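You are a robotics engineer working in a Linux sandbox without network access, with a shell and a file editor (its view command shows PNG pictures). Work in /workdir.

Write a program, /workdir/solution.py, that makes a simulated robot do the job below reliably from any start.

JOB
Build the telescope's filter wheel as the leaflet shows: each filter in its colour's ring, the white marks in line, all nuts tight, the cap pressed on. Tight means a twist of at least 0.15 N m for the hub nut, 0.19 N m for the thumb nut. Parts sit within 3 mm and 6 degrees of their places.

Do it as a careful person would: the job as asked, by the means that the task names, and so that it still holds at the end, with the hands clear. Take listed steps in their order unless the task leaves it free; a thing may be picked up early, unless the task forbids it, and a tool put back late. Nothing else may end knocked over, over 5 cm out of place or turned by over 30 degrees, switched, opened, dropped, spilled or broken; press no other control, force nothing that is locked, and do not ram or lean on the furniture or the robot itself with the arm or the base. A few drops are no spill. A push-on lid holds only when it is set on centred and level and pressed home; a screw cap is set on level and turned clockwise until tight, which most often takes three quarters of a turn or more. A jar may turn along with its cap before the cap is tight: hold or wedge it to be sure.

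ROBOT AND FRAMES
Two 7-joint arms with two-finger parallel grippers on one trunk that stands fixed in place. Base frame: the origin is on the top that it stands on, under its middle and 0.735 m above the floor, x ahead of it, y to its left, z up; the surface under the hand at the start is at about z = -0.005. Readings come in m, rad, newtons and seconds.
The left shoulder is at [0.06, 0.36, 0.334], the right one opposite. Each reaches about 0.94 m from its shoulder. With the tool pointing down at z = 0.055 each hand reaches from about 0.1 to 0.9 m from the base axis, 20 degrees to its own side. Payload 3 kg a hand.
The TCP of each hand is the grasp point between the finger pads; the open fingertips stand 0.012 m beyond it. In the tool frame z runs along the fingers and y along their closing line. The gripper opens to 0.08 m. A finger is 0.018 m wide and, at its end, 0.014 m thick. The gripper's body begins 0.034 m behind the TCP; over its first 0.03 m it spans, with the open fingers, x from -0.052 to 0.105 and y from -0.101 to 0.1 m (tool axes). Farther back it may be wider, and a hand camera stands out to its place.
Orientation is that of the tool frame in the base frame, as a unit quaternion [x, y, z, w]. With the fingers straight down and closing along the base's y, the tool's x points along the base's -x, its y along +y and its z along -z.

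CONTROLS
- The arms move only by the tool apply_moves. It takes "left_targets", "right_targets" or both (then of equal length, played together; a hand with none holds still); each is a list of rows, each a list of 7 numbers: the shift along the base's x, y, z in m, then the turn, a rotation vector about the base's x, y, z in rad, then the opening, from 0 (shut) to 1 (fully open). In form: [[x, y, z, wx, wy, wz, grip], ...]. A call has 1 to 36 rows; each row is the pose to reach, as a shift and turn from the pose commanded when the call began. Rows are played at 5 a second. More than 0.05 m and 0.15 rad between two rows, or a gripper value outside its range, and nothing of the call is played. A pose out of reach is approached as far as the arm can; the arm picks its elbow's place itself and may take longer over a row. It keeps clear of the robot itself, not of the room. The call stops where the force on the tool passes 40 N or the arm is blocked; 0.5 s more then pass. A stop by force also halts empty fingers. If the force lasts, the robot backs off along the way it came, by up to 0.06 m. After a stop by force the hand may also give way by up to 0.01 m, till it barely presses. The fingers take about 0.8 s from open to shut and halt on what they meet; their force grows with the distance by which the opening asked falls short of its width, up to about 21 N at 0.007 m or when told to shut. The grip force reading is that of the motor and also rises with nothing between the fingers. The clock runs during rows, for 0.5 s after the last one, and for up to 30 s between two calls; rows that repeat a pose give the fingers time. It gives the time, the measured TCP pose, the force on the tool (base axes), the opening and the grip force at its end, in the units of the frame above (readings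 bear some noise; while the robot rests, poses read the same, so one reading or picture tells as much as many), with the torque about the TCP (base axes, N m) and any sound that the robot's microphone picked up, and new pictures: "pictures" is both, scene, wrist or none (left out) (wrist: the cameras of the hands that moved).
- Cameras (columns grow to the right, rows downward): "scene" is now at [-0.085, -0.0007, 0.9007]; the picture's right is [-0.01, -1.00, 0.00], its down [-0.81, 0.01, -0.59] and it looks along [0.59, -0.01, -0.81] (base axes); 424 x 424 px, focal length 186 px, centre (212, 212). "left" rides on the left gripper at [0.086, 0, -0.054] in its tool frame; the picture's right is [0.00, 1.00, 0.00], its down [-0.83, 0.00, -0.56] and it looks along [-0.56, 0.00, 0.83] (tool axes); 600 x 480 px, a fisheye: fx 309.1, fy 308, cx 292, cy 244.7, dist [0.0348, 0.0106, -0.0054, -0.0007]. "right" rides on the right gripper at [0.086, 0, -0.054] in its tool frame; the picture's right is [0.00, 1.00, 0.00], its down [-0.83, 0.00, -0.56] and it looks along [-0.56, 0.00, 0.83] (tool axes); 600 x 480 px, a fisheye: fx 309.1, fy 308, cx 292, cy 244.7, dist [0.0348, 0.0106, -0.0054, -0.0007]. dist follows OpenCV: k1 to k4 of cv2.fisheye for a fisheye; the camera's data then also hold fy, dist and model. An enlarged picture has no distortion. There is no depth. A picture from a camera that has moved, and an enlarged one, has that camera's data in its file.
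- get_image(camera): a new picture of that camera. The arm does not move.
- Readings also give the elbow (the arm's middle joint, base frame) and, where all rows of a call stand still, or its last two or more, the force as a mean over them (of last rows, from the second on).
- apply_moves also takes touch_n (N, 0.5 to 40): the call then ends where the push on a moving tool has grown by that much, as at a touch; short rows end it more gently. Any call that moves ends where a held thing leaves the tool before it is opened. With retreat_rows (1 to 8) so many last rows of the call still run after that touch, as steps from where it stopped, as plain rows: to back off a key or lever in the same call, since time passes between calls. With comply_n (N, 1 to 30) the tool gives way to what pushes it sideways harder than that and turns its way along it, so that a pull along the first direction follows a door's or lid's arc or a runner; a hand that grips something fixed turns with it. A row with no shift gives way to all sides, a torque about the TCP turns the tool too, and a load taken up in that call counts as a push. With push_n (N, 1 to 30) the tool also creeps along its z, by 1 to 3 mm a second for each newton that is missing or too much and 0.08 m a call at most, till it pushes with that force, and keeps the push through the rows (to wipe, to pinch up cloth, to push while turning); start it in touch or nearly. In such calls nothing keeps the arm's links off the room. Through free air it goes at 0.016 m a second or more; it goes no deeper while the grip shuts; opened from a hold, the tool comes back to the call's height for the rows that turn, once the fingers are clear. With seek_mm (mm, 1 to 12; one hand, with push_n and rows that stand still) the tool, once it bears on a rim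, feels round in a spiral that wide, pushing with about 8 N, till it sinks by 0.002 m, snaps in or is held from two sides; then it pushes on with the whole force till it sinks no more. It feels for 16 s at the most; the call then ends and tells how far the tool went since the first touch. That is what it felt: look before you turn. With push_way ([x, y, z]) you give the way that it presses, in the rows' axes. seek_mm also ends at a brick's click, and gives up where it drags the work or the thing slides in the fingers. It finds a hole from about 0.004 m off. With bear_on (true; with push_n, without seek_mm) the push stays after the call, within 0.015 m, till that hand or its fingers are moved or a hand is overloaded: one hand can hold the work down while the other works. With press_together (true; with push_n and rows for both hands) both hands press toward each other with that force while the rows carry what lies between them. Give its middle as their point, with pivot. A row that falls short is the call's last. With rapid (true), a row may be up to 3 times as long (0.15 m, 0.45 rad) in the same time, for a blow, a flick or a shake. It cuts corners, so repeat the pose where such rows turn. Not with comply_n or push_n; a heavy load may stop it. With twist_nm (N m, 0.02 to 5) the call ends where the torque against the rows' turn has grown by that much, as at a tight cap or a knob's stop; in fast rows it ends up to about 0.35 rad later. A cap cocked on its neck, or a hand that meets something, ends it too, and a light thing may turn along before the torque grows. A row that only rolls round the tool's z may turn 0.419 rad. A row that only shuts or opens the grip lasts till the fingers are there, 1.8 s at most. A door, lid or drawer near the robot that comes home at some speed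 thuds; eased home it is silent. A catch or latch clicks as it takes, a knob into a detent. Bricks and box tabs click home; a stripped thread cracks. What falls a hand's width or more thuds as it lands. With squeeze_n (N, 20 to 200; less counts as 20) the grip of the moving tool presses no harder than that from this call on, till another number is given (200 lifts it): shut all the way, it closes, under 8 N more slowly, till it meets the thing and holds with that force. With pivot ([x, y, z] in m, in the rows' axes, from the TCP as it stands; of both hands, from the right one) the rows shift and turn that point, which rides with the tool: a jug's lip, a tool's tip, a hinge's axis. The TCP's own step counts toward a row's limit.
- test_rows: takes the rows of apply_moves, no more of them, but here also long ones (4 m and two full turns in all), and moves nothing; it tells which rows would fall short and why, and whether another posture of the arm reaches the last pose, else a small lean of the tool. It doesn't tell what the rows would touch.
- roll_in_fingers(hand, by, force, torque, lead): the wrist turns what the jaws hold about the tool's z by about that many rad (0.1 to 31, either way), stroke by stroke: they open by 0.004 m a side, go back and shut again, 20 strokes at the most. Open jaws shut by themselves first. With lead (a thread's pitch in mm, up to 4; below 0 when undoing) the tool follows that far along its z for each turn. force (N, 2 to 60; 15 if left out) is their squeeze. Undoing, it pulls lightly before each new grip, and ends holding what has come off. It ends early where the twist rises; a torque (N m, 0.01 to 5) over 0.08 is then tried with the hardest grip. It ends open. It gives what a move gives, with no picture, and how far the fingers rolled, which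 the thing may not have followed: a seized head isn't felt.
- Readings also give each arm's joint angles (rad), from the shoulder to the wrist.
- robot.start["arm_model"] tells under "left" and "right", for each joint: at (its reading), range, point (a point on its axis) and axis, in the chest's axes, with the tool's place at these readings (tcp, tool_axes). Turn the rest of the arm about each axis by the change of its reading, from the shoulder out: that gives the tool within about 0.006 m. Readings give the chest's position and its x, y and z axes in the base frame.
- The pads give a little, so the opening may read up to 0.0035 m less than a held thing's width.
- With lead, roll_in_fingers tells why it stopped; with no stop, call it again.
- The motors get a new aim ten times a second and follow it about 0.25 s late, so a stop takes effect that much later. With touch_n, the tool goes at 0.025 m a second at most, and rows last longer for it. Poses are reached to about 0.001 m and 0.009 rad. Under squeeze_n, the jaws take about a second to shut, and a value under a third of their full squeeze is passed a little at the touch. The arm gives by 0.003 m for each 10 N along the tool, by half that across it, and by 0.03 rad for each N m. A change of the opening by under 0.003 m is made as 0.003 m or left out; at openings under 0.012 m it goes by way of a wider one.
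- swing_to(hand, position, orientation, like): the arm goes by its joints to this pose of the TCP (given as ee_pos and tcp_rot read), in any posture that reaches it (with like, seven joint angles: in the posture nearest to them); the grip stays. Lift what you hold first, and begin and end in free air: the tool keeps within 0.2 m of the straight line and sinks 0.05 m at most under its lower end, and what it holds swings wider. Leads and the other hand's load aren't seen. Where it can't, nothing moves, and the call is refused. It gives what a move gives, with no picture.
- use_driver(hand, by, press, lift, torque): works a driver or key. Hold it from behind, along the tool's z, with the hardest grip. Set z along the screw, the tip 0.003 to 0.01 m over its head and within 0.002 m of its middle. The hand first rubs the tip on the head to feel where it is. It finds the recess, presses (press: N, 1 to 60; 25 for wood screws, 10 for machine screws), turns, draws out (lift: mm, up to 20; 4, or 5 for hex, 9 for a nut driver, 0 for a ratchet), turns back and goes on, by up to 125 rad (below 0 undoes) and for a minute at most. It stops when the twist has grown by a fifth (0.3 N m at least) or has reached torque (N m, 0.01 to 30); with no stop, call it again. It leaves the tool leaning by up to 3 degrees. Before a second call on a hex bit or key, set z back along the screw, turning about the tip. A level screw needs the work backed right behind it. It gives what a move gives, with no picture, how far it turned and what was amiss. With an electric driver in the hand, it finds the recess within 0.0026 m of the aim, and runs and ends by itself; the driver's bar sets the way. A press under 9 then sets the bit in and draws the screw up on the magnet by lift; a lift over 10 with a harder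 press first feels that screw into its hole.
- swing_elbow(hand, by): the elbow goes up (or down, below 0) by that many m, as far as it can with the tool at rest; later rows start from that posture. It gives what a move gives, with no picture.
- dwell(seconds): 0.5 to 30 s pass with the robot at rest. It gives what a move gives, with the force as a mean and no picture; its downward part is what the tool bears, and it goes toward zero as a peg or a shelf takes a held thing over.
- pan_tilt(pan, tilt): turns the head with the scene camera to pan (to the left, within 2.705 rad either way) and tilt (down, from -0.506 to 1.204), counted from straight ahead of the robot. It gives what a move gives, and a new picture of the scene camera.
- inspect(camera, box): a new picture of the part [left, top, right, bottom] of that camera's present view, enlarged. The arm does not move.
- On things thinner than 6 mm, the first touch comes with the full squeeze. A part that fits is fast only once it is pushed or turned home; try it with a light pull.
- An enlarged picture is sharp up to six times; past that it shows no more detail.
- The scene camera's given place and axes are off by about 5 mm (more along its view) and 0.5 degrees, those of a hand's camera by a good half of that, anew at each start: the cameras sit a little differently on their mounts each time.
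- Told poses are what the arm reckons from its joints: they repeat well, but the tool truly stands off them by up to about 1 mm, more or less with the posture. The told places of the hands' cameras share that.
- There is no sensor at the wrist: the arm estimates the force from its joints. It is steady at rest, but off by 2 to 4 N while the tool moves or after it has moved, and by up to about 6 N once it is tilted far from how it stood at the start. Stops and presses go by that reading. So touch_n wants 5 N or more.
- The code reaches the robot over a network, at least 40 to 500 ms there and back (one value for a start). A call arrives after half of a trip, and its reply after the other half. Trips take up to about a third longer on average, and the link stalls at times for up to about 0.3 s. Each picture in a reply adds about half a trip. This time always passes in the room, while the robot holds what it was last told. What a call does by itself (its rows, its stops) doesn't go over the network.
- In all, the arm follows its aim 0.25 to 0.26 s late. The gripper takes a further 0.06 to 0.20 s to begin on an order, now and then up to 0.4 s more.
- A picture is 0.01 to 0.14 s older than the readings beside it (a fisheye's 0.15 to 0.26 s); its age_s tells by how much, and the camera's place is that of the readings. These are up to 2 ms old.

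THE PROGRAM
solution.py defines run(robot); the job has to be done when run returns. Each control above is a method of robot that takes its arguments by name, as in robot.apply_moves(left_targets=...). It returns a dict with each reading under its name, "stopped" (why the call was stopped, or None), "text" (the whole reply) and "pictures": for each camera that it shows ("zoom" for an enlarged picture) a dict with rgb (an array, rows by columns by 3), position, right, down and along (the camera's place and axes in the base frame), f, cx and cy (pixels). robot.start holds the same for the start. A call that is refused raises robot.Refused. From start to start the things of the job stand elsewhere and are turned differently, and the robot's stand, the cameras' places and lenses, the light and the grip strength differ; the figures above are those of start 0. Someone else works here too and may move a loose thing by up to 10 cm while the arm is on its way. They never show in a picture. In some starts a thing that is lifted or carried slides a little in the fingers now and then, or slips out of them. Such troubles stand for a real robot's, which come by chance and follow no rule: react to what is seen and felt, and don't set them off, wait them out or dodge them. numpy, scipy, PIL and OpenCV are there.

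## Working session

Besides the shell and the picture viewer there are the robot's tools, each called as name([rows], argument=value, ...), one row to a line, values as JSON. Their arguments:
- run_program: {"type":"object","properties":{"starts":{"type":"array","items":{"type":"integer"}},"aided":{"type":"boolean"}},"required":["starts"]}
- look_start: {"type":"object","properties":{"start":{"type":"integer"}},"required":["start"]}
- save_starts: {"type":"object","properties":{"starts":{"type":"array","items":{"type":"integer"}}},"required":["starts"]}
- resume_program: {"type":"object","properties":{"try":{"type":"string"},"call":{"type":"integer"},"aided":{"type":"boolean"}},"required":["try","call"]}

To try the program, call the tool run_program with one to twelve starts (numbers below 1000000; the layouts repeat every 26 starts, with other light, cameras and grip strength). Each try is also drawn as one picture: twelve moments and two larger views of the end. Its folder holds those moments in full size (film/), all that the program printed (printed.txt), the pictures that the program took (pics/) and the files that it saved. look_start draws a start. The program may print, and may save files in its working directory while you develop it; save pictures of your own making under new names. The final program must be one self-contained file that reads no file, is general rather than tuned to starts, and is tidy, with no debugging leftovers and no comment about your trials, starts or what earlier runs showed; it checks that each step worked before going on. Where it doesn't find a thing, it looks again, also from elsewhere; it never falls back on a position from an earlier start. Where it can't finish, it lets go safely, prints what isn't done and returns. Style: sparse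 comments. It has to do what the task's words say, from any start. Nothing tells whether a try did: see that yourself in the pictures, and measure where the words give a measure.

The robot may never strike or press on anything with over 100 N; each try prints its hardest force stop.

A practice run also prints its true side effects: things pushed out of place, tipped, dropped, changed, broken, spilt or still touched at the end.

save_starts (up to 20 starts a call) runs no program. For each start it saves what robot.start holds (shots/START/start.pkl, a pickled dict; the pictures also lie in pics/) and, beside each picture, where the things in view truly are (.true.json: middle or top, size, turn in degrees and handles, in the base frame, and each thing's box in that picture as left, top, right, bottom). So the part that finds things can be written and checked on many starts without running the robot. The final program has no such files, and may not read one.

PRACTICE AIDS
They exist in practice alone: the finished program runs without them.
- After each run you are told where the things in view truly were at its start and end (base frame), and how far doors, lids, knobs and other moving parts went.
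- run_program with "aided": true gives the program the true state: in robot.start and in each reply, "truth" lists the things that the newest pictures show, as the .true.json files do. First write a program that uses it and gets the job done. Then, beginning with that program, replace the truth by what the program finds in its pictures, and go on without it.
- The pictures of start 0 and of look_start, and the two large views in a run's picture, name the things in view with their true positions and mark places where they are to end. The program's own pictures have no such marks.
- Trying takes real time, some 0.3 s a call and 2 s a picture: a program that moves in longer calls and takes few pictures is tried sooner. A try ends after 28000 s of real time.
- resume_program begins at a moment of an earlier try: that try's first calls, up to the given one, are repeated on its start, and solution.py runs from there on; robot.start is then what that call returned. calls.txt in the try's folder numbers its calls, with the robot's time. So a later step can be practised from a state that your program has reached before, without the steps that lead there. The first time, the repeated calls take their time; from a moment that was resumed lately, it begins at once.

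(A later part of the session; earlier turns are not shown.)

```bash
cd /workdir && cat src/40_arm.py src/50_bench.py
```

```text
# ---------------------------------------------------------------- arms

def hand_pose(position, yaw, tilt=0.0):
    """Fingers down and the camera toward the robot, turned by yaw; tilt raises the camera's side."""
    return level(*position, yaw) @ frame(turn=(0, np.pi + tilt, 0))


def block(low, high, step):
    return np.array(list(itertools.product(
        *(np.linspace(a, b, 2 + int(abs(b - a) / step)) for a, b in zip(low, high)))))


FULL_GAP, FINGERTIP, PAD_HALF = 0.08, 0.012, 0.009
CREEP_PER_NEWTON = 0.00047
FINGER = np.vstack([block((-PAD_HALF, 0, -0.008), (PAD_HALF, 0.014, FINGERTIP), 0.012),
                    block((-0.01, 0.028, -0.034), (0.01, 0.028, -0.018), 0.015)])
PALM = np.vstack([block((-0.02, -0.098, -0.034), (0.02, 0.098, -0.034), 0.012)[::2],
                  block((-0.025, -0.098, -0.09), (0.025, 0.098, -0.06), 0.1),
                  block((0.065, -0.012, -0.075), (0.1, 0.012, -0.04), 0.02),
                  block((-0.048, -0.03, -0.08), (-0.035, 0.03, -0.048), 0.04)])


def hand_points(opening):
    """Points on the hand in the tool's frame, and how much room each one needs."""
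    finger = FINGER + (0, opening / 2, 0)
    return np.vstack([finger, finger * (1, -1, 1), PALM]), np.repeat([0, 0.008], [2 * len(FINGER), len(PALM)])


class Arm:
    def __init__(self, robot, side):
        self.robot, self.side = robot, side
        start = robot.start
        model = start["arm_model"][side]
        chest, rest = frame(start["chest position"]), frame(model["tcp"])
        chest[:3, :3], rest[:3, :3] = np.transpose(start["chest axes"]), np.transpose(model["tool_axes"])
        self.rest_tool, self.rest_joints = chest @ rest, np.array(model["at"])
        self.pivots, self.axes = carry(chest, model["point"]), unit(model["axis"] @ chest[:3, :3].T)
        self.limits = np.transpose(model["range"]) + [[0.12], [-0.12]]
        self.limits[0, 3] = 0.6
        self.shoulder = self.pivots[0]
        self.outward = np.sign(self.shoulder[1])
        self.heard = ""
        self.read(start)
        self.aim, self.opening, self.still = self.tool, FULL_GAP, False
        self.mount, self.lens, self.white = np.eye(4), start["pictures"][side], np.ones(3)
        self.lens_in_tool = inverse(self.tool) @ Shot(self.lens, self.mount, self.tool, self.gap).told
        self.held = self.hold = None
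        self.table, self.berth = -0.005, 0.0

    def read(self, reply):
        position, turn, self.gap, self.moment, self.elbow, self.joints = (
            np.array(reply[f"{self.side}_{name}"])
            for name in ("ee_pos", "tcp_rot", "finger_gap", "moment", "elbow", "joint angles"))
        self.tool = frame(position, Rotation.from_quat(turn).as_rotvec())
        self.heard += " ".join(line for line in reply["text"].splitlines() if line.startswith("heard"))
        self.still = False
        return reply

    # -- geometry

    def bearing(self, point):
        return np.arctan2(point[1] - self.shoulder[1], point[0] - self.shoulder[0])

    def stretch(self, point):
        return norm(np.asarray(point)[..., :2] - self.shoulder[:2])

    def middle_yaw(self, point):
        return self.bearing(point) + self.outward * self.limits[:, 6].mean()

    def wrist_yaw(self, pose):
        """The hand's yaw, counted on without a jump over the whole range of the wrist."""
        middle = self.middle_yaw(pose[:3, 3])
        return middle + wrap(np.arctan2(-pose[0, 1], pose[1, 1]) - middle)

    def chain(self, joints):
        """Tool poses, joint points and joint axes for rows of joint angles."""
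        link = np.tile(np.eye(4), (len(joints), 1, 1))
        pivots, axes = [], []
        for pivot, axis, angle in zip(self.pivots, self.axes, (joints - self.rest_joints).T):
            pivots.append(link[:, :3, :3] @ pivot + link[:, :3, 3])
            axes.append(link[:, :3, :3] @ axis)
            step = np.tile(np.eye(4), (len(joints), 1, 1))
            step[:, :3, :3] = Rotation.from_rotvec(angle[:, None] * axis).as_matrix()
            step[:, :3, 3] = pivot - step[:, :3, :3] @ pivot
            link = link @ step
        return link @ self.rest_tool, np.stack(pivots, 1), np.stack(axes, 1)

    def postures(self, poses):
        """For each pose: whether the arm reaches it with its elbow on top, and with which angles."""
        poses = np.asarray(poses)
        joints = np.tile([0, 0.5, 0, 1.7, 0, 1.0, 0], (len(poses), 1))
        bearings = self.bearing(poses[:, :3, 3].T)
        joints[:, 0] = -self.outward * bearings
        joints[:, 6] = self.outward * ([self.wrist_yaw(pose) for pose in poses] - bearings)
        for _ in range(16):
            tools, pivots, axes = self.chain(joints)
            turns = Rotation.from_matrix(poses[:, :3, :3] @ tools[:, :3, :3].swapaxes(1, 2)).as_rotvec()
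            miss = np.hstack([poses[:, :3, 3] - tools[:, :3, 3], 0.3 * turns])
            slopes = np.dstack([np.cross(axes, tools[:, None, :3, 3] - pivots), 0.3 * axes])
            slopes[:, 2] = 0
            step = np.linalg.solve(slopes @ slopes.swapaxes(1, 2) + 1e-4 * np.eye(7), slopes @ miss[..., None])[..., 0]
            joints = np.clip(joints + step / np.maximum(1, norm(step) / 0.7)[:, None], *self.limits)
        return norm(miss) < 0.0005, joints

    def bulk(self, joints):
        """Balls that cover wrist, forearm and elbow: their middles for each posture, and their radii."""
        tools, pivots, axes = self.chain(joints)
        wrist, elbow = pivots[:, 5], pivots[:, 3]
        forearm = axes[:, 4] * np.sign(((elbow - wrist) * axes[:, 4]).sum(1))[:, None]
        balls = [(tools[:, :3, 3] - back * tools[:, :3, 2], 0.05) for back in (0.11, 0.16, 0.21, 0.25)]
        balls += [(wrist + back * forearm + aside * axes[:, 5], 0.035 if back else 0.052)
                  for aside in (-0.075, 0, 0.075) for back in (0, 0.06, 0.11, 0.16)]
        balls += [(wrist + back * forearm, 0.064) for back in (0.2, 0.26, 0.32)]
        balls += [(elbow + aside * axes[:, 3], 0.062) for aside in (-0.06, 0, 0.06)]
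        middles, radii = zip(*balls)
        return np.stack(middles, 1), np.array(radii) + self.berth

    # -- moves

    def glide(self, start, end, step=0.045):
        """Poses on the straight way from start to end, turning the way that the wrist allows."""
        first, last = self.wrist_yaw(start), self.wrist_yaw(end)
        upright = level(0, 0, 0, -first) @ start
        upright[:3, 3] = 0
        lean = turn_between(upright, level(0, 0, 0, -last) @ end)
        shift = end[:3, 3] - start[:3, 3]
        count = 1 + int(max(norm(shift) / step, (abs(last - first) + norm(lean)) / 0.14))
        return [level(*start[:3, 3] + k * shift, first + k * (last - first)) @ frame(turn=k * lean) @ upright
                for k in np.arange(1, count + 1) / count]

    def play(self, poses, **options):
        """Moves through the poses and tells whether that was stopped.

        Rows count from the commanded pose, which is never told: aim is kept as an estimate of it.
        """
        for first in range(0, len(poses), 20):
            batch = poses[first:first + 20]
            rows = [[*pose[:3, 3] - self.aim[:3, 3], *turn_between(self.aim, pose), self.opening / FULL_GAP]
                    for pose in batch]
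            reply = self.read(self.robot.apply_moves(**{f"{self.side}_targets": np.round(rows, 6).tolist()}, **options))
            shift, turn = self.tool[:3, 3] - batch[-1][:3, 3], turn_between(batch[-1], self.tool)
            if "push_n" in options and not reply["stopped"]:
                self.aim = shifted(batch[-1], (shift[2] - CREEP_PER_NEWTON * options["push_n"]) * UP)
            elif reply["stopped"] or norm(shift) > 0.002 or norm(turn) > 0.03:
                self.aim = self.tool
            else:
                share = 0.4 if norm(rows[-1][:3]) > 0.01 else 0.0
                self.aim = nudged(batch[-1], share * shift, share * turn)
            if "leant on" in reply["text"]:
                self.berth += 0.012
                raise Setback("the arm touched something")
            if reply["stopped"]:
                return True
        return False

    def move(self, pose, step=0.03, **options):
        start = shifted(self.aim, (self.tool - self.aim)[2, 3] * UP)
        return self.play(self.glide(start, pose, step), **options)

    def wiggle(self, pose):
        """Works a part that has caught on a rim at this pose to and fro, sinking slowly, till it slips on."""
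        along, across = (heading(self.wrist_yaw(pose) + yaw) for yaw in (0, TURN / 4))
        way = [shifted(pose, height * UP - 0.002 * np.cos(0.7 * k) * along + 0.0012 * np.sin(0.43 * k) * across)
               for k, height in enumerate(np.linspace(0.001, -0.0025, 39))]
        self.play(way + [shifted(pose, -0.0025 * UP)])

    def rise(self, height, step=0.02, **options):
        return self.move(shifted(self.aim, height * UP), step, **options)

    def feel_down(self, pose):
        """Goes to the pose and on till something is touched; gives how far above the pose that was."""
        self.move(shifted(pose, -0.004 * UP), 0.003, touch_n=7)
        return self.tool[2, 3] - pose[2, 3]

    def press(self, force, rows=8, **options):
        self.play([self.aim] * rows, push_n=force, push_way=[0, 0, -1], **options)

    def open_to(self, opening):
        self.opening = min(float(opening), FULL_GAP)
        self.read(self.robot.apply_moves(**{f"{self.side}_targets": [[0.0] * 6 + [self.opening / FULL_GAP]]}))

    def raise_elbow(self):
        reached, joints = self.postures([self.tool])
        if reached[0] and norm(self.chain(joints)[1][0, 3] - self.elbow) > 0.06:
            self.read(self.robot.swing_elbow(hand=self.side, by=0.2))

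    def settle(self):
        if not self.still:
            self.read(self.robot.dwell(seconds=0.5))
        self.still = True

    # -- pictures

    def camera(self, tool):
        camera = Camera(self.lens, tool @ self.lens_in_tool, self.mount, tool, self.gap)
        camera.screens = [(self.held.shape, tool @ self.hold)] if self.held else []
        return camera

    def shoot(self, point=None, radius=None):
        """A picture of the hand's camera, enlarged to the given radius round a point if that fits."""
        self.settle()
        camera = self.camera(self.tool)
        half = np.inf if point is None else self.lens["f"] * np.arctan(radius / norm(point - camera.eye))
        if half < 190:
            size = np.array(self.lens["rgb"].shape[1::-1])
            middle = np.clip(camera.project(point), half, size - half)
            box = [int(edge) for edge in (*middle - half, *middle + half)]
            picture = self.robot.inspect(camera=self.side, box=box)["pictures"]["zoom"]
        else:
            picture = self.robot.get_image(camera=self.side)["pictures"][self.side]
        shot = Shot(picture, self.mount, self.tool, self.gap)
        shot.screens, shot.white = camera.screens, self.white
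        return shot


# ---------------------------------------------------------------- the bench: what is where, and room to move

class Part:
    """A part, where it was last seen, and its seat on the part that carries it.

    entry: the height over the seat at which it can first touch; proud: at which it comes to rest.
    reach: how far from a shoulder it is still easily fitted.
    """

    def __init__(self, name, shape, colour=None, base=None, seat=(0, 0, 0), entry=0.0, proud=0.0):
        self.name, self.shape, self.colour = name, shape, colour
        self.base, self.seat, self.entry, self.proud = base, frame(seat), entry, proud
        self.is_nut, self.hover = shape in (HUB_NUT, THUMB_NUT), 0.1 if shape.folds else 0.075
        self.reach = 0.785 if self.is_nut or shape.folds else 0.83
        self.pose, self.missed, self.turned = np.eye(4), 0, 0.0
        self.known = self.felt = self.fell = False
        self.seated = self.done = base is None

    @property
    def goal(self):
        return self.base.pose @ self.seat

    def at_goal(self, pose):
        error = inverse(self.goal) @ pose
        return norm(error[:3, 3]) < 0.002 and max(lean_of(error), abs(yaw_of(error)) * bool(self.shape.folds)) < 0.08

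    def stands_on(self, table):
        return abs(self.pose[2, 3] - table) < 0.004 and lean_of(self.pose) < 0.06


CARRY_HEIGHT = 0.068
YAWS = np.arange(24) * TURN / 24
GRIP_PLAY, RELEASE_PLAY = 0.012, 0.005

# Grips as (tilt against the part's axis, how far the pads stop short of it), the best first.
UPRIGHT = [(0.0, 0.0)]
FITTING = UPRIGHT + [(0.15, 0.0), (0.3, 0.0)]
FETCHING = FITTING + [(0.45, 0.0), (0.6, 0.0), (0.75, 0.0), (0.85, 0.0), (0.65, 0.004), (0.7, 0.007)]
OVERTURNED = [(np.pi + tilt, 0.0) for tilt in (0.0, 0.25, 0.5)]


def grip_on(shape, yaw, tilt, short=0.0):
    """The tool's pose in the frame of a part that it grips with the ends of its pads."""
    corner = PAD_HALF * (abs(np.cos(tilt)) + abs(np.sin(tilt)))
    height = max(shape.tips - 0.6 * short, 0.0012) + corner if np.cos(tilt) > 0 else shape.height - 0.002 - corner
    return hand_pose(height * UP + short * heading(yaw), yaw, tilt) @ frame((0, 0, PAD_HALF - FINGERTIP))


class Bench:
    def __init__(self, robot):
        self.arms = [Arm(robot, side) for side in ("left", "right")]
        self.leaflet, self.cramped = None, False
        self.housing = housing = Part("housing", HOUSING)
        self.wheel = wheel = Part("wheel", WHEEL, None, housing, WHEEL_SEAT * UP, SPINDLE_TOP - WHEEL_SEAT)
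        self.cover = cover = Part("cover", COVER, None, housing, COVER_SEAT * UP, STUD_TOP - COVER_SEAT)
        self.parts = [
            housing, wheel, Part("hub nut", HUB_NUT, "yellow", wheel, HUB_TOP * UP, 0.011, 0.006),
            *(Part(f"{colour} filter", FILTER, colour, wheel, ring, 0.006) for colour, ring in zip(COLOURS, RINGS)),
            cover,
            *(Part(f"thumb nut {k + 1}", THUMB_NUT, "yellow", cover, (*stud, PLATE_TOP), 0.014, 0.006)
              for k, stud in enumerate(STUDS)),
            Part("dust cap", CAP, "yellow", cover, (*TUBE, CAP_SEAT), TUBE_TOP - CAP_SEAT, 0.002)]

    @property
    def table(self):
        return min(arm.table for arm in self.arms)

    def nearest_arm(self, point):
        return min(self.arms, key=lambda arm: arm.stretch(point))

    def stretch(self, point):
        return self.nearest_arm(point).stretch(point)

    def standing(self, but=None):
        held = [arm.held for arm in self.arms]
        return [part for part in self.parts if part.known and part is not but and part not in held]

    @property
    def top(self):
        """The uppermost large part of what is built up, by which all of that is seen."""
        return [part for part in self.parts if part.seated and part.shape.folds][-1]

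    def joined(self, part):
        return [other for other in self.parts if other.seated] if part.seated else [part]

    def note(self, part, pose):
        change = pose @ inverse(part.pose)
        for other in self.joined(part):
            other.pose, other.known, other.missed = change @ other.pose, True, 0

    def forget(self, part, fell=False):
        part.fell |= fell
        for other in self.joined(part):
            other.known, other.felt = False, other.felt and other.fell

    def off_leaflet(self, points):
        if self.leaflet is None:
            return np.ones(np.shape(points)[:-1])
        x, y, z = np.moveaxis(carry(inverse(self.leaflet), points), -1, 0)
        profile = np.max([x, 0.866 * x + 0.5 * z - 0.004, z - SHEET_CORNERS[2][2], -STAND_DEPTH - x], 0)
        return np.hypot(np.maximum(profile, 0), np.maximum(np.abs(y) - SHEET_HALF, 0))

    def things(self, but=None):
        return [(part.shape, part.pose) for part in self.standing(but)]

    def strain(self, arm, tools, opening, things, load=None):
        """How awkward each pose is for the arm; endless where it is out of reach or hits something."""
        reached, joints = arm.postures(tools)
        reached &= np.array(tools)[:, 1, 3] * arm.outward > -0.25
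        local, needs = hand_points(opening)
        points = np.array([carry(tool, local) for tool in tools])
        room = np.min([off_parts(points, things), 6 * (points[..., 2] - self.table),
                       self.off_leaflet(points) - 0.012], 0)
        middles, radii = arm.bulk(joints)
        clear = np.min([off_parts(middles - radii[:, None] * UP, things), middles[..., 2] - self.table - 0.025,
                        self.off_leaflet(middles) - (-0.001 if self.cramped else 0.008)], 0)
        room = np.minimum((room - needs).min(1), (clear - radii).min(1) / 3)
        if load is not None:
            room = np.minimum(room, self.off_leaflet([carry(tool, load) for tool in tools]).min(1))
        cost = (np.maximum(0.01 - room, 0) / 0.004 + 2 * np.maximum(1.2 - joints[:, 3], 0)
                + 0.05 * (joints[:, 6] - arm.limits[:, 6].mean()) ** 2)
        return np.where(reached & (room > 0.002), cost, np.inf)

    def strain_now(self, arm, tools):
        load = carry(arm.hold, arm.held.shape.edges[::4, :3]) if arm.held else None
        return self.strain(arm, tools, max(arm.gap, arm.opening), self.things(), load)

    def routes(self, arm, goal):
        """Ways to a pose over all parts: low ones first, straight or turning the hand on the way."""
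        hang = 0.018
        if arm.held:
            hang = arm.aim[2, 3] - carry(arm.aim @ arm.hold, [0 * UP, arm.held.shape.height * UP])[:, 2].min()
        for extra in (0, 0.04, 0.09, 0.16, 0.25):
            start, end = (shifted(pose, max(0, arm.table + CARRY_HEIGHT + hang + extra - pose[2, 3]) * UP)
                          for pose in (arm.aim, goal))
            yield [start, end]
            halfway = (start[:3, 3] + end[:3, 3]) / 2
            middles = [np.r_[(arm.shoulder + stretch * heading(arm.bearing(halfway) + swing))[:2], halfway[2]]
                       for stretch in (0.48, 0.6, 0.72) for swing in (-0.4, 0, 0.4)]
            for middle in sorted(middles, key=lambda middle: norm(middle - halfway)):
                yield [start, *(shifted(pose, middle - pose[:3, 3]) for pose in (start, end)), end]

    def go(self, arm, goal):
        for route in self.routes(arm, goal):
            across = [pose for leg in zip(route, route[1:]) for pose in arm.glide(*leg, 0.04)]
            if np.isfinite(self.strain_now(arm, across)).all():
                if arm.play(arm.glide(arm.aim, route[0], 0.03) + across + arm.glide(route[-1], goal, 0.03)):
                    raise Setback("the arm was stopped on its way")
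                arm.raise_elbow()
                return
        raise Setback("there is no clear way")

    def park(self, arm):
        pose = hand_pose((0.52, 0.47 * arm.outward, 0.33), 0, 0.35)
        if norm(arm.aim[:3, 3] - pose[:3, 3]) > 0.02:
            self.go(arm, pose)

    def travel(self, arm, goal):
        for other in self.arms:
            if other is not arm:
                self.park(other)
        self.go(arm, goal)

    def grip_costs(self, arm, part, pose, grips, play):
        """The strain of each grip round a part, where the hand can also hover over it; a hidden view adds to it."""
        tools, others = pose @ grips, self.things(but=part)
        costs = self.strain(arm, tools, part.shape.width + play, others + [(part.shape, pose)])
        if np.isfinite(costs).any():
            hovering = shifted(tools, (arm.table + part.hover - pose[2, 3]) * UP)
            costs[np.isinf(self.strain(arm, hovering, part.shape.width + play, []))] = np.inf
            sight = np.linspace(carry(pose, part.shape.middle), (hovering @ arm.lens_in_tool)[:, :3, 3], 40)
            costs += 0.8 * (off_parts(sight[4:20], others).min(0) < 0)
        return costs

    def plan_carry(self, part, start, end, kinds, arms=None):
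        """The arm and grip that take a part most easily from one pose to another, or None."""
        least, plan = np.inf, None
        for rank, kind in enumerate(kinds):
            grips = np.array([grip_on(part.shape, yaw, *kind) for yaw in YAWS])
            for arm in (arms or self.arms) if rank < least else []:
                costs = rank + self.grip_costs(arm, part, start, grips, GRIP_PLAY)
                if np.isfinite(costs).any():
                    leaving = self.grip_costs(arm, part, end, grips, RELEASE_PLAY)
                    costs += 2 * (leaving if part.shape.folds else leaving.min())
                if costs.min() < least:
                    least, plan = costs.min(), (arm, grips[costs.argmin()])
        return plan

    def free_spots(self, part, near, table):
        """Poses on the table with room all round for a part, the nearest first."""
        spots = np.array(list(itertools.product(np.arange(0.3, 0.82, 0.02), np.arange(-0.46, 0.48, 0.02), [table])))
        room = np.minimum(off_parts(spots, self.things(but=part)), self.off_leaflet(spots) - 0.03)
        spots = spots[room > part.shape.radius + (0.012 if part.shape.folds else 0.025)]
        return [level(*spot, yaw_of(near)) for spot in spots[np.argsort(norm(spots - near[:3, 3]))]]
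```

```bash
cd /workdir && cat src/60_finder.py
```

```text
# ---------------------------------------------------------------- finding the parts

# The quality of a match that shows a part: where it is expected, upright anywhere, and lying anyhow.
CONFIRMED, SEEN, SURE = 0.44, 0.52, 0.62


def middle_of(shape, pose):
    return carry(pose, 0.01 * UP), 1.15 * shape.radius + 0.018


class Finder:
    def __init__(self, bench):
        self.bench, self.leaflet_shots = bench, {}

    def view_pose(self, arm, point, yaw, tilt, distance):
        return hand_pose(point, yaw, tilt) @ frame(distance * np.array([0.45, 0, -0.893]) - arm.lens_in_tool[:3, 3])

    def screened(self, shot, part):
        """The shot with what may hide a part, which is not what that is seated on."""
        shot = copy.copy(shot)
        under = [other for other in self.bench.joined(part)
                 if other is part.base or other.pose[2, 3] < part.pose[2, 3] - 0.003]
        shot.screens = shot.screens + [(other.shape, other.pose) for other in self.bench.standing(but=part)
                                       if other not in under]
        return shot

    def survey(self):
        for arm in self.bench.arms:
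            arm.opening = 0.0
            arm.rise(0.33 - arm.aim[2, 3])
        for arm in self.bench.arms:
            self.look_at_leaflet(arm)
        if self.bench.leaflet is None:
            raise Setback("the leaflet's stand is not to be found")

    def look_at_leaflet(self, arm):
        """Finds the stand, which is in the arms' way, and takes its paper as the camera's white."""
        for x, y in ((0.57, 0.15), (0.52, 0.02), (0.57, 0.32)):
            self.bench.travel(arm, hand_pose((x, y * arm.outward, 0.34), 0, 0.85))
            shot = arm.shoot()
            pose, share = find_leaflet(shot, arm.table)
            if share > 0.7:
                paper = carry(pose, [on_sheet(across, up) for across in (-0.19, -0.075, 0.055, 0.192)
                                     for up in (0.06, 0.105, 0.145, 0.24)])
                arm.white = np.median(shot.colours(paper[None, shot.sees(paper)])[0], 0)
                self.bench.leaflet, self.leaflet_shots[arm] = pose, shot
                return

    def calibration_views(self, arm, part):
        point = part.pose[:3, 3]
        views = [self.view_pose(arm, point, arm.bearing(point) - arm.outward * yaw, tilt, 0.19) for yaw, tilt in
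                 ((-1.5, 0), (-1.5, 0.6), (0, 0.6), (0, -0.2), (1.5, 0), (1.5, 0.6), (3, 0.6), (3, -0.1))]
        return [view for view, cost in zip(views, self.bench.strain_now(arm, views)) if np.isfinite(cost)]

    def calibrate(self, arm):
        """Measures how the camera sits on the hand, and the table's height, on a part seen from all sides."""
        part = max((part for part in self.bench.parts if part.shape.folds),
                   key=lambda part: len(self.calibration_views(arm, part)) - arm.stretch(part.pose[:3, 3]))
        shots, places = [], []
        for view in self.calibration_views(arm, part):
            self.bench.travel(arm, view)
            shots.append(arm.shoot(*middle_of(part.shape, part.pose)))
            pose, quality = match(shots[-1], part.shape, part.pose, 0.025)
            if quality < 0.45:
                self.lose(part)
            places.append(pose[:3, 3])
        slopes = np.vstack([np.hstack([np.eye(3), -shot.pose[:3, :3]]) for shot in shots])
        rough = np.linalg.lstsq(slopes, np.concatenate(places), rcond=None)[0]
        for shot in shots:
            shot.mount = arm.mount @ frame(rough[3:])
        pose, share = fit(shots, part.shape, level(*rough[:3], yaw_of(pose)), LEVEL, 0.003, calibrate=True)
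        if share < 0.65 or len(shots) < 4:
            self.lose(part)
        arm.mount, arm.table, part.pose = shots[0].mount, pose[2, 3], pose
        for other in self.bench.standing():
            other.pose[2, 3] = arm.table
        if arm in self.leaflet_shots:
            self.leaflet_shots[arm].mount = arm.mount
            self.bench.leaflet = fit([self.leaflet_shots[arm]], LEAFLET, self.bench.leaflet, LEVEL, 0.015)[0]

    def lose(self, part):
        self.bench.forget(part)
        raise Setback(f"the {part.name} is not where it was")

    def viewpoints(self, parts):
        for part in parts:
            if not part.known and part.pose[:3, 3].any():
                arm = self.bench.nearest_arm(part.pose[:3, 3])
                point = np.r_[part.pose[:2, 3], arm.table]
                for tilt in (0.45, 0.1):
                    yield arm, self.view_pose(arm, point, arm.bearing(point), tilt, 0.33)
        for stations in ([(0.57, 0.15, 0.33, 0.6), (0.7, 0.17, 0.27, 0.2)],
                         [(0.68, 0.38, 0.28, 0.25), (0.45, 0.38, 0.33, 0.55)],
                         [(0.55, 0.0, 0.33, 0.7), (0.72, 0.02, 0.25, 0.0), (0.78, 0.25, 0.22, 0.0)]):
            for arm in sorted(self.bench.arms, key=lambda arm: abs(arm.aim[1, 3])):
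                for x, y, z, tilt in stations:
                    yield arm, hand_pose((x, y * arm.outward, z), 0, tilt)

    def search(self, parts):
        """Looks from one place after another till all these parts are found."""
        for part in parts:
            if part.fell:
                places = [part.pose[:3, 3]] + [part.pose[:3, 3] + 0.19 * heading(yaw) for yaw in YAWS[::4]]
                any(self.examine(part, place) for place in places)
        for arm, view in self.viewpoints(parts):
            if not all(part.known for part in parts) and np.isfinite(self.bench.strain_now(arm, [view])[0]):
                arm.opening = 0.0
                self.bench.travel(arm, view)
                shot = arm.shoot()
                self.review(arm, shot)
                self.discover_large(arm, shot)
                self.discover_small(arm, shot, [part for part in parts if not part.shape.folds and not part.seated])
        for part in parts:
            if part.fell and part.known:
                self.examine(part, part.pose[:3, 3])

    def views_round(self, arm, point):
        """Up to three views of a point, as far apart as the arm has room for."""
        views = np.array([self.view_pose(arm, point, yaw, tilt, 0.25) for yaw in YAWS[::2] for tilt in (0, 0.45, 0.85)])
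        eyes = (views @ arm.lens_in_tool)[:, :3, 3]
        usable = self.bench.off_leaflet(np.linspace(point, eyes, 20)).min(0) > 0.002
        apart = np.where(usable & np.isfinite(self.bench.strain_now(arm, views)), 1 + norm((eyes - point)[:, :2]), 0)
        chosen = []
        while len(chosen) < 3 and apart.max() > 0.04:
            chosen.append(views[apart.argmax()])
            apart = np.minimum(apart, norm(eyes - eyes[apart.argmax()]))
        return sorted(chosen, key=arm.wrist_yaw)

    def guesses(self, part, place, span):
        """The poses in which a fallen part may lie within span of a place, with their quality; the best first."""
        bench, shape = self.bench, part.shape
        arm, shots = bench.nearest_arm(place), []
        for view in self.views_round(arm, place):
            arm.opening = 0.0
            bench.travel(arm, view)
            shots.append(arm.shoot(place, span + shape.radius))
            shots[-1].screens = bench.things(but=part)
        if len(shots) < 2:
            return
        for pose, quality in match_fallen(shots, shape, part.colour, np.r_[place[:2], arm.table], span):
            agreement = np.mean([paint_share(shot, shape, pose) if shape.folds
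                                 else colour_of(shot, shape, pose) == part.colour for shot in shots])
            if agreement > 0.6:
                yield pose, quality

    def examine(self, part, place):
        """Looks round a place for a fallen part, then closely at what is like it; tells whether it is there."""
        shape = part.shape
        for pose, quality in itertools.islice(distinct(shape, self.guesses(part, place * (1, 1, 0), 0.115), 0.02), 3):
            if quality > 0.4 and not shape.folds:
                pose, quality = next(self.guesses(part, carry(pose, shape.middle), 0.018), (pose, 0.0))
            if quality > SURE:
                self.bench.note(part, pose)
                part.fell = False
                return True
        return False

    def candidates(self, shot, shape, height, step, turns=(0.0,)):
        """Likely places of a shape in a wide picture that no known thing accounts for."""
        along = shot.pose[:3, 2]
        centre = shot.eye + along * (height - shot.eye[2]) / along[2]
        for pose, score in itertools.islice(sweep([shot], shape, spun(frame(centre), turns), 0.3, step), 40):
            ray = np.linspace(pose[:3, 3], shot.eye, 60)
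            if (score > 0.3 and shot.sees(carry(pose, shape.edges[:, :3])).mean() > 0.7
                    and self.bench.off_leaflet(ray).min() > 0.002
                    and off_parts(ray[0], self.bench.things()) > shape.radius / 2):
                yield pose, score

    def discover_large(self, arm, shot):
        for part in self.bench.parts:
            shape = part.shape
            if shape.folds and not part.known and (part is self.bench.top or not part.seated):
                turns = np.arange(0, TURN / shape.folds, 0.087)
                height = arm.table + part.seated * part.seat[2, 3]
                for rough, _ in itertools.islice(self.candidates(shot, shape, height, 0.003, turns), 2):
                    close = arm.shoot(*middle_of(shape, rough))
                    ways = [match(close, shape, way) for way in alike_poses(shape, rough)]
                    pose, quality = max(ways, key=lambda way: way[1] + paint_share(close, shape, way[0]))
                    if quality > SEEN and paint_share(close, shape, pose) > 0.6:
                        self.bench.note(part, level(*pose[:2, 3], height, yaw_of(pose)))
                        break

    def discover_small(self, arm, shot, parts):
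        shapes = {THUMB_NUT if part.is_nut else part.shape for part in parts if not part.known}
        places = [place for shape in shapes for place in self.candidates(shot, shape, arm.table, 0.0015)]
        tried = []
        for rough, _ in sorted(places, key=lambda place: -place[1]):
            missing = [part for part in parts if not part.known]
            if missing and all(norm(rough[:3, 3] - place) > 0.02 for place in tried):
                tried.append(rough[:3, 3])
                close = arm.shoot(*middle_of(CAP, rough))
                pose, quality, shape = max(((*match(close, shape, rough), shape) for shape in (FILTER, CAP, THUMB_NUT)),
                                           key=lambda guess: guess[1])
                colour = colour_of(close, shape, pose)
                for part in missing:
                    if quality > SEEN and part.colour == colour and shape is (THUMB_NUT if part.is_nut else part.shape):
                        self.bench.note(part, pose)
                        break

    def review(self, arm, shot):
        """Forgets the loose parts that should show in a wide picture and are gone."""
        for part in self.bench.standing():
            ray = np.linspace(carry(part.pose, 0.008 * UP), shot.eye, 100)
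            if (not part.seated and part.stands_on(arm.table) and unit(ray[-1] - ray[0])[2] > 0.55
                    and shot.sees(carry(part.pose, part.shape.edges[:, :3])).mean() > 0.9
                    and min(self.bench.off_leaflet(ray).min(),
                            off_parts(ray, self.bench.things(but=part)).min()) > 0.015
                    and match(shot, part.shape, part.pose)[1] < SEEN
                    and match(arm.shoot(*middle_of(part.shape, part.pose)), part.shape, part.pose)[1] < 0.48):
                self.bench.forget(part)

    def measure(self, arm, part):
        """Looks closely at a part from where the hand is and notes its pose."""
        shot = arm.shoot(*middle_of(part.shape, part.pose))
        view = self.screened(shot, part)
        if part.seated:
            pose, quality = match(view, part.shape, part.pose)
        elif part.stands_on(arm.table):
            pose, quality = match(view, part.shape, level(*part.pose[:2, 3], arm.table, yaw_of(part.pose)))
        else:
            pose, quality = fit([view], part.shape, part.pose, NEARBY, 0.003)
            part.fell = quality < SEEN
        if quality < (CONFIRMED if norm((pose - part.pose)[:2, 3]) < 0.005 and not part.fell else SEEN):
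            self.lose(part)
        self.bench.note(part, pose)
        return shot
```

```bash
cd /workdir && cat src/70_job.py
```

```text
# ---------------------------------------------------------------- the job

TIGHT_NM, THREAD_RAD, NUT_OPENING = 0.32, 6 * TURN, 0.033
SEAT_PLAY, ON_EDGE = 0.0018, 0.8


class Job:
    def __init__(self, robot):
        self.robot = robot
        self.bench = Bench(robot)
        self.finder = Finder(self.bench)

    # -- taking and leaving

    def approach(self, arm, part, grip):
        """Goes over a part and makes sure that it and its neighbours are still there."""
        before = part.pose
        self.bench.travel(arm, shifted(before @ grip, part.hover * UP))
        arm.open_to(part.shape.width + GRIP_PLAY)
        shot = self.finder.measure(arm, part)
        known = len(self.bench.standing())
        self.finder.review(arm, shot if part.shape.folds else arm.shoot())
        if norm(part.pose[:2, 3] - before[:2, 3]) > 0.005 or len(self.bench.standing()) < known:
            raise Setback("something has been moved")

    def take(self, arm, part, grip):
        self.approach(arm, part, grip)
        tool = part.pose @ grip
        way_in = unit(UP - tool[2, 1] * tool[:3, 1])
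        arm.move(shifted(tool, 0.03 * way_in), 0.015)
        if arm.move(tool, 0.005, touch_n=9) and arm.tool[2, 3] > tool[2, 3] + 0.003:
            raise Setback("the fingers met something")
        arm.open_to(0)
        arm.held, arm.hold, arm.heard = part, inverse(arm.tool) @ part.pose, ""
        arm.hold[1, 3] = 0
        arm.rise(0.012, 0.006)
        self.check_hold(arm)

    def return_to(self, part):
        """Grips a part that is already in its seat; gives the arm."""
        plan = self.bench.plan_carry(part, part.pose, part.pose, UPRIGHT if part.is_nut and not part.done else FETCHING)
        if not plan:
            raise Setback(f"the {part.name} is out of reach")
        arm, grip = plan
        self.bench.travel(arm, shifted(part.pose @ grip, 0.07 * UP))
        arm.open_to(part.shape.width + GRIP_PLAY)
        self.finder.measure(arm, self.bench.top)
        arm.move(shifted(part.pose @ grip, (0 if part.done else part.proud) * UP), 0.005, touch_n=9)
        arm.open_to(0)
        return arm

    def check_grip(self, arm):
        part = arm.held
        if arm.gap < part.shape.width / 2:
            part.pose, arm.held = arm.tool @ arm.hold, None
            self.bench.forget(part, fell=True)
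            raise Setback(f"the {part.name} is not in the fingers")

    def check_hold(self, arm):
        """Measures how the held part sits in the fingers; tells whether it has slid."""
        self.check_grip(arm)
        shape = arm.held.shape
        shot = arm.shoot(*middle_of(shape, arm.tool @ arm.hold))
        shot.screens = self.bench.things()
        expected = arm.tool @ arm.hold
        pose, share = fit([shot], shape, expected, LOOSE if shape.folds else NEARBY, 0.002)
        if share < 0.8:
            x, y, z = arm.tool[:3, :3].T
            slides = [(k * shift, k * turn) for k in (-2, -1, 1, 2)
                      for shift, turn in ((0.003 * x, 0 * x), (0.003 * z, 0 * x), (0 * x, 0.1 * y), (0 * x, 0.07 * UP))]
            pose, share = max([(pose, share + 0.05)] + [fit([shot], shape, nudged(expected, *slide), LOOSE, 0.005)
                                                        for slide in slides], key=lambda result: result[1])
        arm.held.fell = share < 0.55
        if arm.held.fell:
            raise Setback(f"the {arm.held.name} sits badly in the fingers")
        arm.hold = inverse(arm.tool) @ pose
        return norm(pose[:3, 3] - expected[:3, 3]) > 0.001 or norm(turn_between(expected, pose)) > 0.03

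    def best_placing(self, arm, goal):
        """The goal, turned if the held part is round so that the arm brings it there most easily."""
        goals = spun(goal, [0] if arm.held.shape.folds else YAWS)
        tools = goals @ inverse(arm.hold)
        costs = 0.3 * np.abs([arm.wrist_yaw(tool) - arm.wrist_yaw(arm.aim) for tool in tools])
        for lift in (0.002, arm.table + CARRY_HEIGHT - goal[2, 3]):
            costs += self.bench.strain(arm, shifted(tools, lift * UP), arm.gap + RELEASE_PLAY, self.bench.things())
        return goals[costs.argmin()] if np.isfinite(costs).any() else None

    def let_go(self, arm, rise=0.06):
        if arm.opening == 0:
            arm.open_to(arm.gap + RELEASE_PLAY + 0.001)
        arm.held = None
        arm.move(shifted(arm.tool, rise * UP), 0.012)

    def set_down(self, arm, spots):
        part = arm.held
        lie = part.shape.overturned if arm.hold[2, 2] > 0 else np.eye(4)
        lift = max(0.001 - carry(lie @ inverse(arm.hold), hand_points(arm.gap)[0])[:, 2].min(), 0) * UP
        placings = (self.best_placing(arm, shifted(spot @ lie, lift)) for spot in spots)
        spot = next((shifted(pose, -lift) for pose in placings if pose is not None), None)
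        if spot is None:
            raise Setback(f"there is no room to set the {part.name} down")
        self.bench.travel(arm, shifted(spot, CARRY_HEIGHT * UP) @ inverse(arm.hold))
        arm.move(shifted(spot, 0.012 * UP) @ inverse(arm.hold), 0.005, touch_n=9)
        with contextlib.suppress(Setback):
            self.check_hold(arm)
        if arm.held is None:
            raise Setback(f"the {part.name} has slipped out")
        arm.feel_down(spot @ inverse(arm.hold))
        part.pose = spot
        self.let_go(arm)

    def hand_over(self, giver):
        """Passes an overturned part to the other hand, which takes it from the right side; gives that arm."""
        bench, part = self.bench, giver.held
        taker = next(arm for arm in bench.arms if arm is not giver)
        closing = inverse(giver.hold)[:3, 1]
        grips = [grip_on(part.shape, np.arctan2(closing[1], closing[0]) + side, 0) for side in (0, np.pi)]
        meetings = [(pose @ inverse(giver.hold), pose @ grip) for x in (0.56, 0.64, 0.72) for grip in grips
                    for pose in spun(frame((x, 0, 0.19), (giver.outward * TURN / 4, 0, 0)), YAWS)]
        offers, takes = np.swapaxes([pair for pair in meetings if min(tool[2, 0] for tool in pair) > 0.5], 0, 1)
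        costs = bench.strain_now(giver, offers) + bench.strain_now(taker, takes)
        if np.isinf(costs).all():
            raise Setback(f"there is no room to turn the {part.name} over")
        offer, take = offers[costs.argmin()], takes[costs.argmin()]
        bench.travel(giver, offer)
        self.check_grip(giver)
        taker.opening = part.shape.width + GRIP_PLAY
        bench.go(taker, take @ frame(-0.12 * UP))
        taker.move(take @ frame(-0.03 * UP), 0.015)
        taker.move(take, 0.004, touch_n=9)
        taker.open_to(0)
        if taker.gap > part.shape.width / 2:
            giver.open_to(part.shape.width + GRIP_PLAY)
            giver.held, taker.held, taker.hold = None, part, inverse(take) @ offer @ giver.hold
        for arm in (giver, taker):
            arm.move(arm.aim @ frame(-0.13 * UP), 0.012)
        return giver if giver.held else taker

    def topple(self, part):
        """Pushes a part that stands on edge by its upper rim, so that it falls flat."""
        bench, axis = self.bench, part.pose[:3, 2]
        way = np.arctan2(axis[1], axis[0]) + np.pi * (axis[2] > -0.35)
        rim = max(carry(part.pose, part.shape.all_edges[:, :3]), key=lambda point: point[2])
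        path = [rim + ahead * heading(way) + (FINGERTIP - 0.005) * UP for ahead in np.linspace(-0.032, 0.012, 5)]
        pushes = [(arm, [hand_pose(point, way + yaw) for point in path]) for arm in bench.arms for yaw in YAWS[::6]]
        costs = [bench.strain(arm, tools, 0, bench.things(but=part)).sum() for arm, tools in pushes]
        if np.isinf(costs).all():
            raise Setback(f"there is no room to tip the {part.name} over")
        arm, tools = pushes[np.argmin(costs)]
        arm.opening = 0.0
        bench.travel(arm, shifted(tools[0], 0.02 * UP))
        arm.move(tools[0], 0.005, touch_n=9)
        arm.move(tools[-1], 0.003, touch_n=9)
        self.let_go(arm)

    def stand_up(self, part):
        """Puts a part that lies on its side or its head back on its foot."""
        for _ in range(3):
            plan = lean_of(part.pose) > 2.2 and self.bench.plan_carry(part, part.pose, part.pose, OVERTURNED)
            if plan:
                self.take(plan[0], part, plan[1])
                arm = self.hand_over(plan[0])
                self.set_down(arm, self.bench.free_spots(part, arm.tool, arm.table))
            else:
                self.bench.forget(part, fell=True)
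                self.topple(part)
            self.finder.search([part])
            if not part.known:
                break
            if lean_of(part.pose) < ON_EDGE:
                return
        raise Setback(f"the {part.name} does not stand yet")

    def bring_within_reach(self, part, kinds):
        """The arm and grip that take the part to its seat; it is first moved on the table if need be."""
        bench = self.bench
        for _ in range(4):
            goal = shifted(part.goal, part.proud * UP)
            plan = bench.plan_carry(part, part.pose, goal, kinds)
            if plan:
                return plan
            fitters = [arm for arm in bench.arms if bench.plan_carry(part, goal, goal, kinds, [arm])]
            fetch = bench.plan_carry(part, part.pose, part.pose, FETCHING)
            if not (fetch and fitters):
                bench.cramped = True
                continue
            arm, grip = fetch
            spots = [spot for spot in bench.free_spots(part, part.pose, arm.table)
                     if 0.4 < arm.stretch(spot[:3, 3]) < 0.78 and bench.off_leaflet(spot[:3, 3]) > 0.09
                     and min(other.stretch(spot[:3, 3]) for other in fitters) < 0.76]
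            self.take(arm, part, grip)
            self.set_down(arm, (spot for spot in spots if bench.plan_carry(part, spot, goal, kinds)))
        raise Setback(f"the {part.name} is out of reach")

    def pick_out_hub_nut(self, part):
        """The nuts differ only in height, which is felt with the fingertips."""
        while not part.felt:
            others = [nut for nut in self.bench.standing(but=part) if nut.is_nut and not nut.felt]
            nearest = min([part, *others], key=lambda nut: self.bench.stretch(nut.pose[:3, 3]))
            part.pose, nearest.pose = nearest.pose, part.pose
            arm, grip = self.bring_within_reach(part, UPRIGHT)
            self.approach(arm, part, grip)
            on_table = shifted(part.pose @ grip, -part.shape.tips * UP)
            touches = []
            for opening, height in ((part.shape.width + GRIP_PLAY, 0.0), (0.0, 0.011)):
                arm.open_to(opening)
                arm.move(shifted(on_table, 0.02 * UP), 0.015)
                arm.move(shifted(on_table, (height - 0.004) * UP), 0.0015, touch_n=8)
                touches.append(arm.tool[2, 3])
                arm.move(shifted(on_table, 0.022 * UP), 0.01)
            height = touches[1] - touches[0]
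            if not 0.0095 < height < 0.0145:
                raise Setback("the nut's height could not be felt")
            if height < 0.012:
                part.felt = True
            elif others:
                part.pose, others[0].pose, others[0].felt = others[0].pose, part.pose, True
            else:
                for nut in self.bench.parts:
                    nut.felt = False
                raise Setback("no nut is as low as the hub nut")

    # -- fitting

    def look_at_stack(self, arm, hover):
        """Measures what is built up, from near a pose where the held part hides little of it."""
        top = self.bench.top
        views = [hover]
        if arm.held.shape.folds:
            views += [shifted(hover, aside * heading(yaw) + 0.03 * UP) for aside in (0.1, 0.15) for yaw in YAWS[::2]]
        showing = [self.finder.screened(arm.camera(view), top).sees(carry(top.pose, top.shape.edges[:, :3])).mean()
                   for view in views]
        self.bench.travel(arm, views[np.argmax(showing * np.isfinite(self.bench.strain_now(arm, views)))])
        self.check_grip(arm)
        self.finder.measure(arm, top)

    def insert(self, arm, part):
        goal = self.best_placing(arm, shifted(part.goal, part.proud * UP))
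        if goal is None:
            raise Setback(f"the {part.name} can't be fitted as it is held")
        rest = inverse(part.goal) @ goal

        def tool_at(height):
            return shifted(part.goal @ rest, height * UP) @ inverse(arm.hold)

        high, low = arm.table + CARRY_HEIGHT - goal[2, 3], part.entry - part.proud + 0.005
        self.look_at_stack(arm, tool_at(high))
        self.check_hold(arm)
        arm.play(arm.glide(arm.tool, tool_at(high), 0.02) + arm.glide(tool_at(high), tool_at(low), 0.012))
        for attempt in range(3):
            if attempt:
                arm.move(tool_at(low), 0.004)
            if self.check_hold(arm):
                arm.move(tool_at(low), 0.003)
                self.check_hold(arm)
            off_axis = norm(arm.hold[:2, 3]) > 0.002 or lean_of(arm.hold) < np.pi - 0.05
            strain = self.bench.strain(arm, [tool_at(0.003)], arm.gap + RELEASE_PLAY, self.bench.things())
            if part.is_nut and off_axis or np.isinf(strain[0]):
                raise Setback(f"the {part.name} has slid in the fingers")
            arm.move(tool_at(low - 0.003), 0.001)
            height = arm.feel_down(tool_at(0))
            if height > SEAT_PLAY:
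                arm.wiggle(tool_at(height))
                height = arm.feel_down(tool_at(0))
            if height < SEAT_PLAY:
                break
        for options in ({"seek_mm": 3}, {}):
            self.check_grip(arm)
            if arm.tool[2, 3] > tool_at(SEAT_PLAY)[2, 3]:
                arm.press(11, **options)
        if arm.tool[2, 3] > tool_at(SEAT_PLAY)[2, 3]:
            raise Setback(f"the {part.name} does not go into its seat")
        part.pose, part.seated, part.turned, arm.held = part.goal, True, 0.0, None

    def draw_near(self, part):
        """Slides what is built up toward the arms, as little as brings the part's seat within easy reach."""
        bench = self.bench
        handle = [other for other in bench.parts if other.done and not other.seat[:2, 3].any()][-1]
        arm = self.return_to(handle)
        loose = [(other.shape, other.pose) for other in bench.standing() if not other.seated]
        outline = carry(bench.housing.pose, HOUSING.edges[:, :3] * (1, 1, 0))

        def change(move):
            return nudged(handle.pose, move[:3], move[3] * UP) @ inverse(handle.pose)

        def cost(move):
            excess = bench.stretch((change(move) @ part.goal)[:3, 3]) - part.reach + 0.015
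            return 5 * max(excess, 0) + norm(move * (1, 1, 1, 0.1))

        def clear(move):
            changes = np.array([change(share * move) for share in np.linspace(0.2, 1, 5)])
            points = [carry(step, outline) for step in changes]
            return (off_parts(points, loose).min() > 0.01 and bench.off_leaflet(points).min() > 0.06
                    and arm.postures(changes @ arm.tool)[0].all())

        turns = np.linspace(-1.2, 1.2, 11) if handle is bench.cover else [0.0]
        moves = [np.r_[length * heading(yaw), turn] for length in np.arange(0, 0.13, 0.01) for yaw in YAWS for turn in turns]
        best = change(next(filter(clear, sorted(moves, key=cost)), np.zeros(4)))
        arm.move(best @ arm.tool, 0.004)
        bench.note(handle, best @ handle.pose)
        self.let_go(arm, 0.08)
        self.finder.measure(arm, bench.top)

    def stroke_round(self, arm, part, axis):
        """The longest run of yaws, clockwise, through which the hand can turn round a nut."""
        yaws = arm.middle_yaw(axis) + 0.14 * np.arange(18, -19, -1)
        yaws = yaws[np.isfinite(self.bench.strain(arm, [hand_pose(axis, yaw) for yaw in yaws],
                                                  NUT_OPENING, self.bench.things(but=part)))]
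        stroke = max(np.split(yaws, np.flatnonzero(np.diff(yaws) < -0.2) + 1), key=len)
        if len(stroke) < 4:
            raise Setback(f"there is no room to turn the {part.name}")
        return stroke

    def screw_down(self, arm, part):
        """Turns a nut on stroke by stroke, bearing down so that the housing can't turn along."""
        start = np.r_[arm.tool[:2, 3], (part.goal @ grip_on(part.shape, 0, 0))[2, 3] + part.proud]
        stroke = self.stroke_round(arm, part, start - part.proud * UP)
        arm.open_to(NUT_OPENING)
        if not stroke[-1] - 0.14 < arm.wrist_yaw(arm.tool) < stroke[0] + 0.14:
            self.bench.travel(arm, hand_pose(start, np.median(stroke)))
        stroke = stroke[max(0, len(stroke) - 20) // 2:][:20]
        firm = 0.0
        while firm < 4:
            if part.turned > THREAD_RAD + 4 * TURN:
                part.turned = THREAD_RAD
                raise Setback(f"the {part.name} does not get tight")
            place = start - part.proud * min(part.turned / THREAD_RAD, 1) * UP
            arm.move(hand_pose(place, stroke[0]))
            arm.open_to(0)
            before = arm.wrist_yaw(arm.tool)
            stopped = arm.play([hand_pose(place, yaw) for yaw in stroke[1:]], push_n=10, twist_nm=TIGHT_NM)
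            part.turned += before - arm.wrist_yaw(arm.tool)
            # Short of the thread's end, a stop is most often only noise in the torque reading.
            firm += stopped * (1 if part.turned > THREAD_RAD else 0.35)
            arm.open_to(NUT_OPENING)

    def press_home(self, arm):
        for force in (28, 30):
            arm.press(force, rows=14)
            if "snap" in arm.heard:
                return

    def sits(self, arm, part):
        shot = arm.shoot(*middle_of(part.shape, part.goal))
        pose, quality = match(self.finder.screened(shot, part), part.shape, part.goal)
        if quality < SEEN or not part.at_goal(pose) or abs(self.bench.housing.pose[2, 3] - arm.table) > 0.0025:
            return False
        part.pose = pose
        return True

    def view_stack(self):
        """Goes over what is built up, to see it from another side than before; gives the arm."""
        point = carry(self.bench.top.pose, 0.11 * UP)
        arm = self.bench.nearest_arm(point)
        views = [hand_pose(point, arm.wrist_yaw(arm.aim) + yaw, tilt) for tilt in (0, 0.3) for yaw in YAWS[2:-2]]
        costs = self.bench.strain_now(arm, views) + [3 * (view[2, 0] > 0) + 3 * max(view[:3, 1] @ arm.aim[:3, 1], 0.4)
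                                                     for view in views]
        self.bench.travel(arm, views[costs.argmin()])
        return arm

    def check_seats(self, arm, parts):
        """Looks, if need be from several sides, whether parts sit where they belong."""
        for look in range(3):
            if look:
                arm = self.view_stack()
            self.finder.measure(arm, parts[0] if parts[0].shape is COVER else parts[0].base)
            parts = [part for part in parts if not self.sits(arm, part)]
            if not parts:
                return
        parts[0].seated = parts[0].done = False
        self.bench.forget(parts[0], fell=True)
        raise Setback(f"the {parts[0].name} is not in its seat")

    def fit_part(self, part):
        if lean_of(part.pose) > ON_EDGE:
            self.stand_up(part)
        part.seated |= part.at_goal(part.pose)
        if self.bench.stretch(part.goal[:3, 3]) > part.reach and (part.seated or part.stands_on(self.bench.table)):
            self.draw_near(part)
        if part.seated:
            arm = self.return_to(part)
        else:
            if part.shape is HUB_NUT:
                self.pick_out_hub_nut(part)
            arm, grip = self.bring_within_reach(part, UPRIGHT if part.is_nut else FITTING)
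            if part.shape is COVER:
                self.check_seats(self.view_stack(), self.bench.joined(part.base)[1:])
            self.take(arm, part, grip)
            self.insert(arm, part)
        if part.is_nut:
            self.screw_down(arm, part)
        elif part.shape is CAP:
            self.press_home(arm)
        self.let_go(arm, 0.1 if part.shape.folds else 0.07)
        self.check_seats(arm, [part])
        part.done, self.bench.cramped = True, False

    # -- the whole

    def clear_hands(self):
        for arm in self.bench.arms:
            if arm.held:
                with contextlib.suppress(Setback):
                    self.check_grip(arm)
            if arm.held:
                self.finder.search([self.bench.top])
                self.set_down(arm, self.bench.free_spots(arm.held, arm.tool @ arm.hold, arm.table))
            elif arm.aim[2, 3] < arm.table + CARRY_HEIGHT:
                self.let_go(arm)

    def locate(self, needed, wanted=()):
        """Finds the needed parts; those that are only wanted are looked for just once."""
        sought = needed + [part for part in wanted if not part.missed and part not in needed]
        self.finder.search(sought)
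        for part in sought:
            part.missed += not part.known
        for part in needed:
            if part.missed:
                raise (DeadEnd if part.missed > 1 else Setback)(f"the {part.name} is not to be found")

    def prepare(self, arm):
        self.locate([part for part in self.bench.parts if part.shape.folds])
        self.finder.calibrate(arm)

    def fit_up_to(self, last):
        """Fits a part, and first any earlier one that has left its seat."""
        parts = self.bench.parts
        for part in parts[:parts.index(last) + 1]:
            if not part.done:
                self.locate([part.base, part], parts)
                self.fit_part(part)

    def persist(self, step, *arguments):
        for _ in range(10):
            try:
                self.clear_hands()
                return step(*arguments)
            except (Setback, self.robot.Refused) as setback:
                print(f"Trying again: {setback}.")
        raise DeadEnd("a step failed too often")

    def build(self):
        self.persist(self.finder.survey)
        for arm in self.bench.arms:
            self.persist(self.prepare, arm)
        for part in self.bench.parts:
            self.persist(self.fit_up_to, part)

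    def finish(self):
        with contextlib.suppress(Setback):
            self.clear_hands()
        for arm in self.bench.arms:
            with contextlib.suppress(Setback):
                self.bench.park(arm)


def run(robot):
    job = Job(robot)
    try:
        job.build()
    except (DeadEnd, robot.Refused) as reason:
        print(f"Giving up: {reason}.")
    job.finish()
    left_over = [part.name for part in job.bench.parts if not part.done]
    print(f"Not done: {', '.join(left_over)}." if left_over else "The filter wheel is built.")
```

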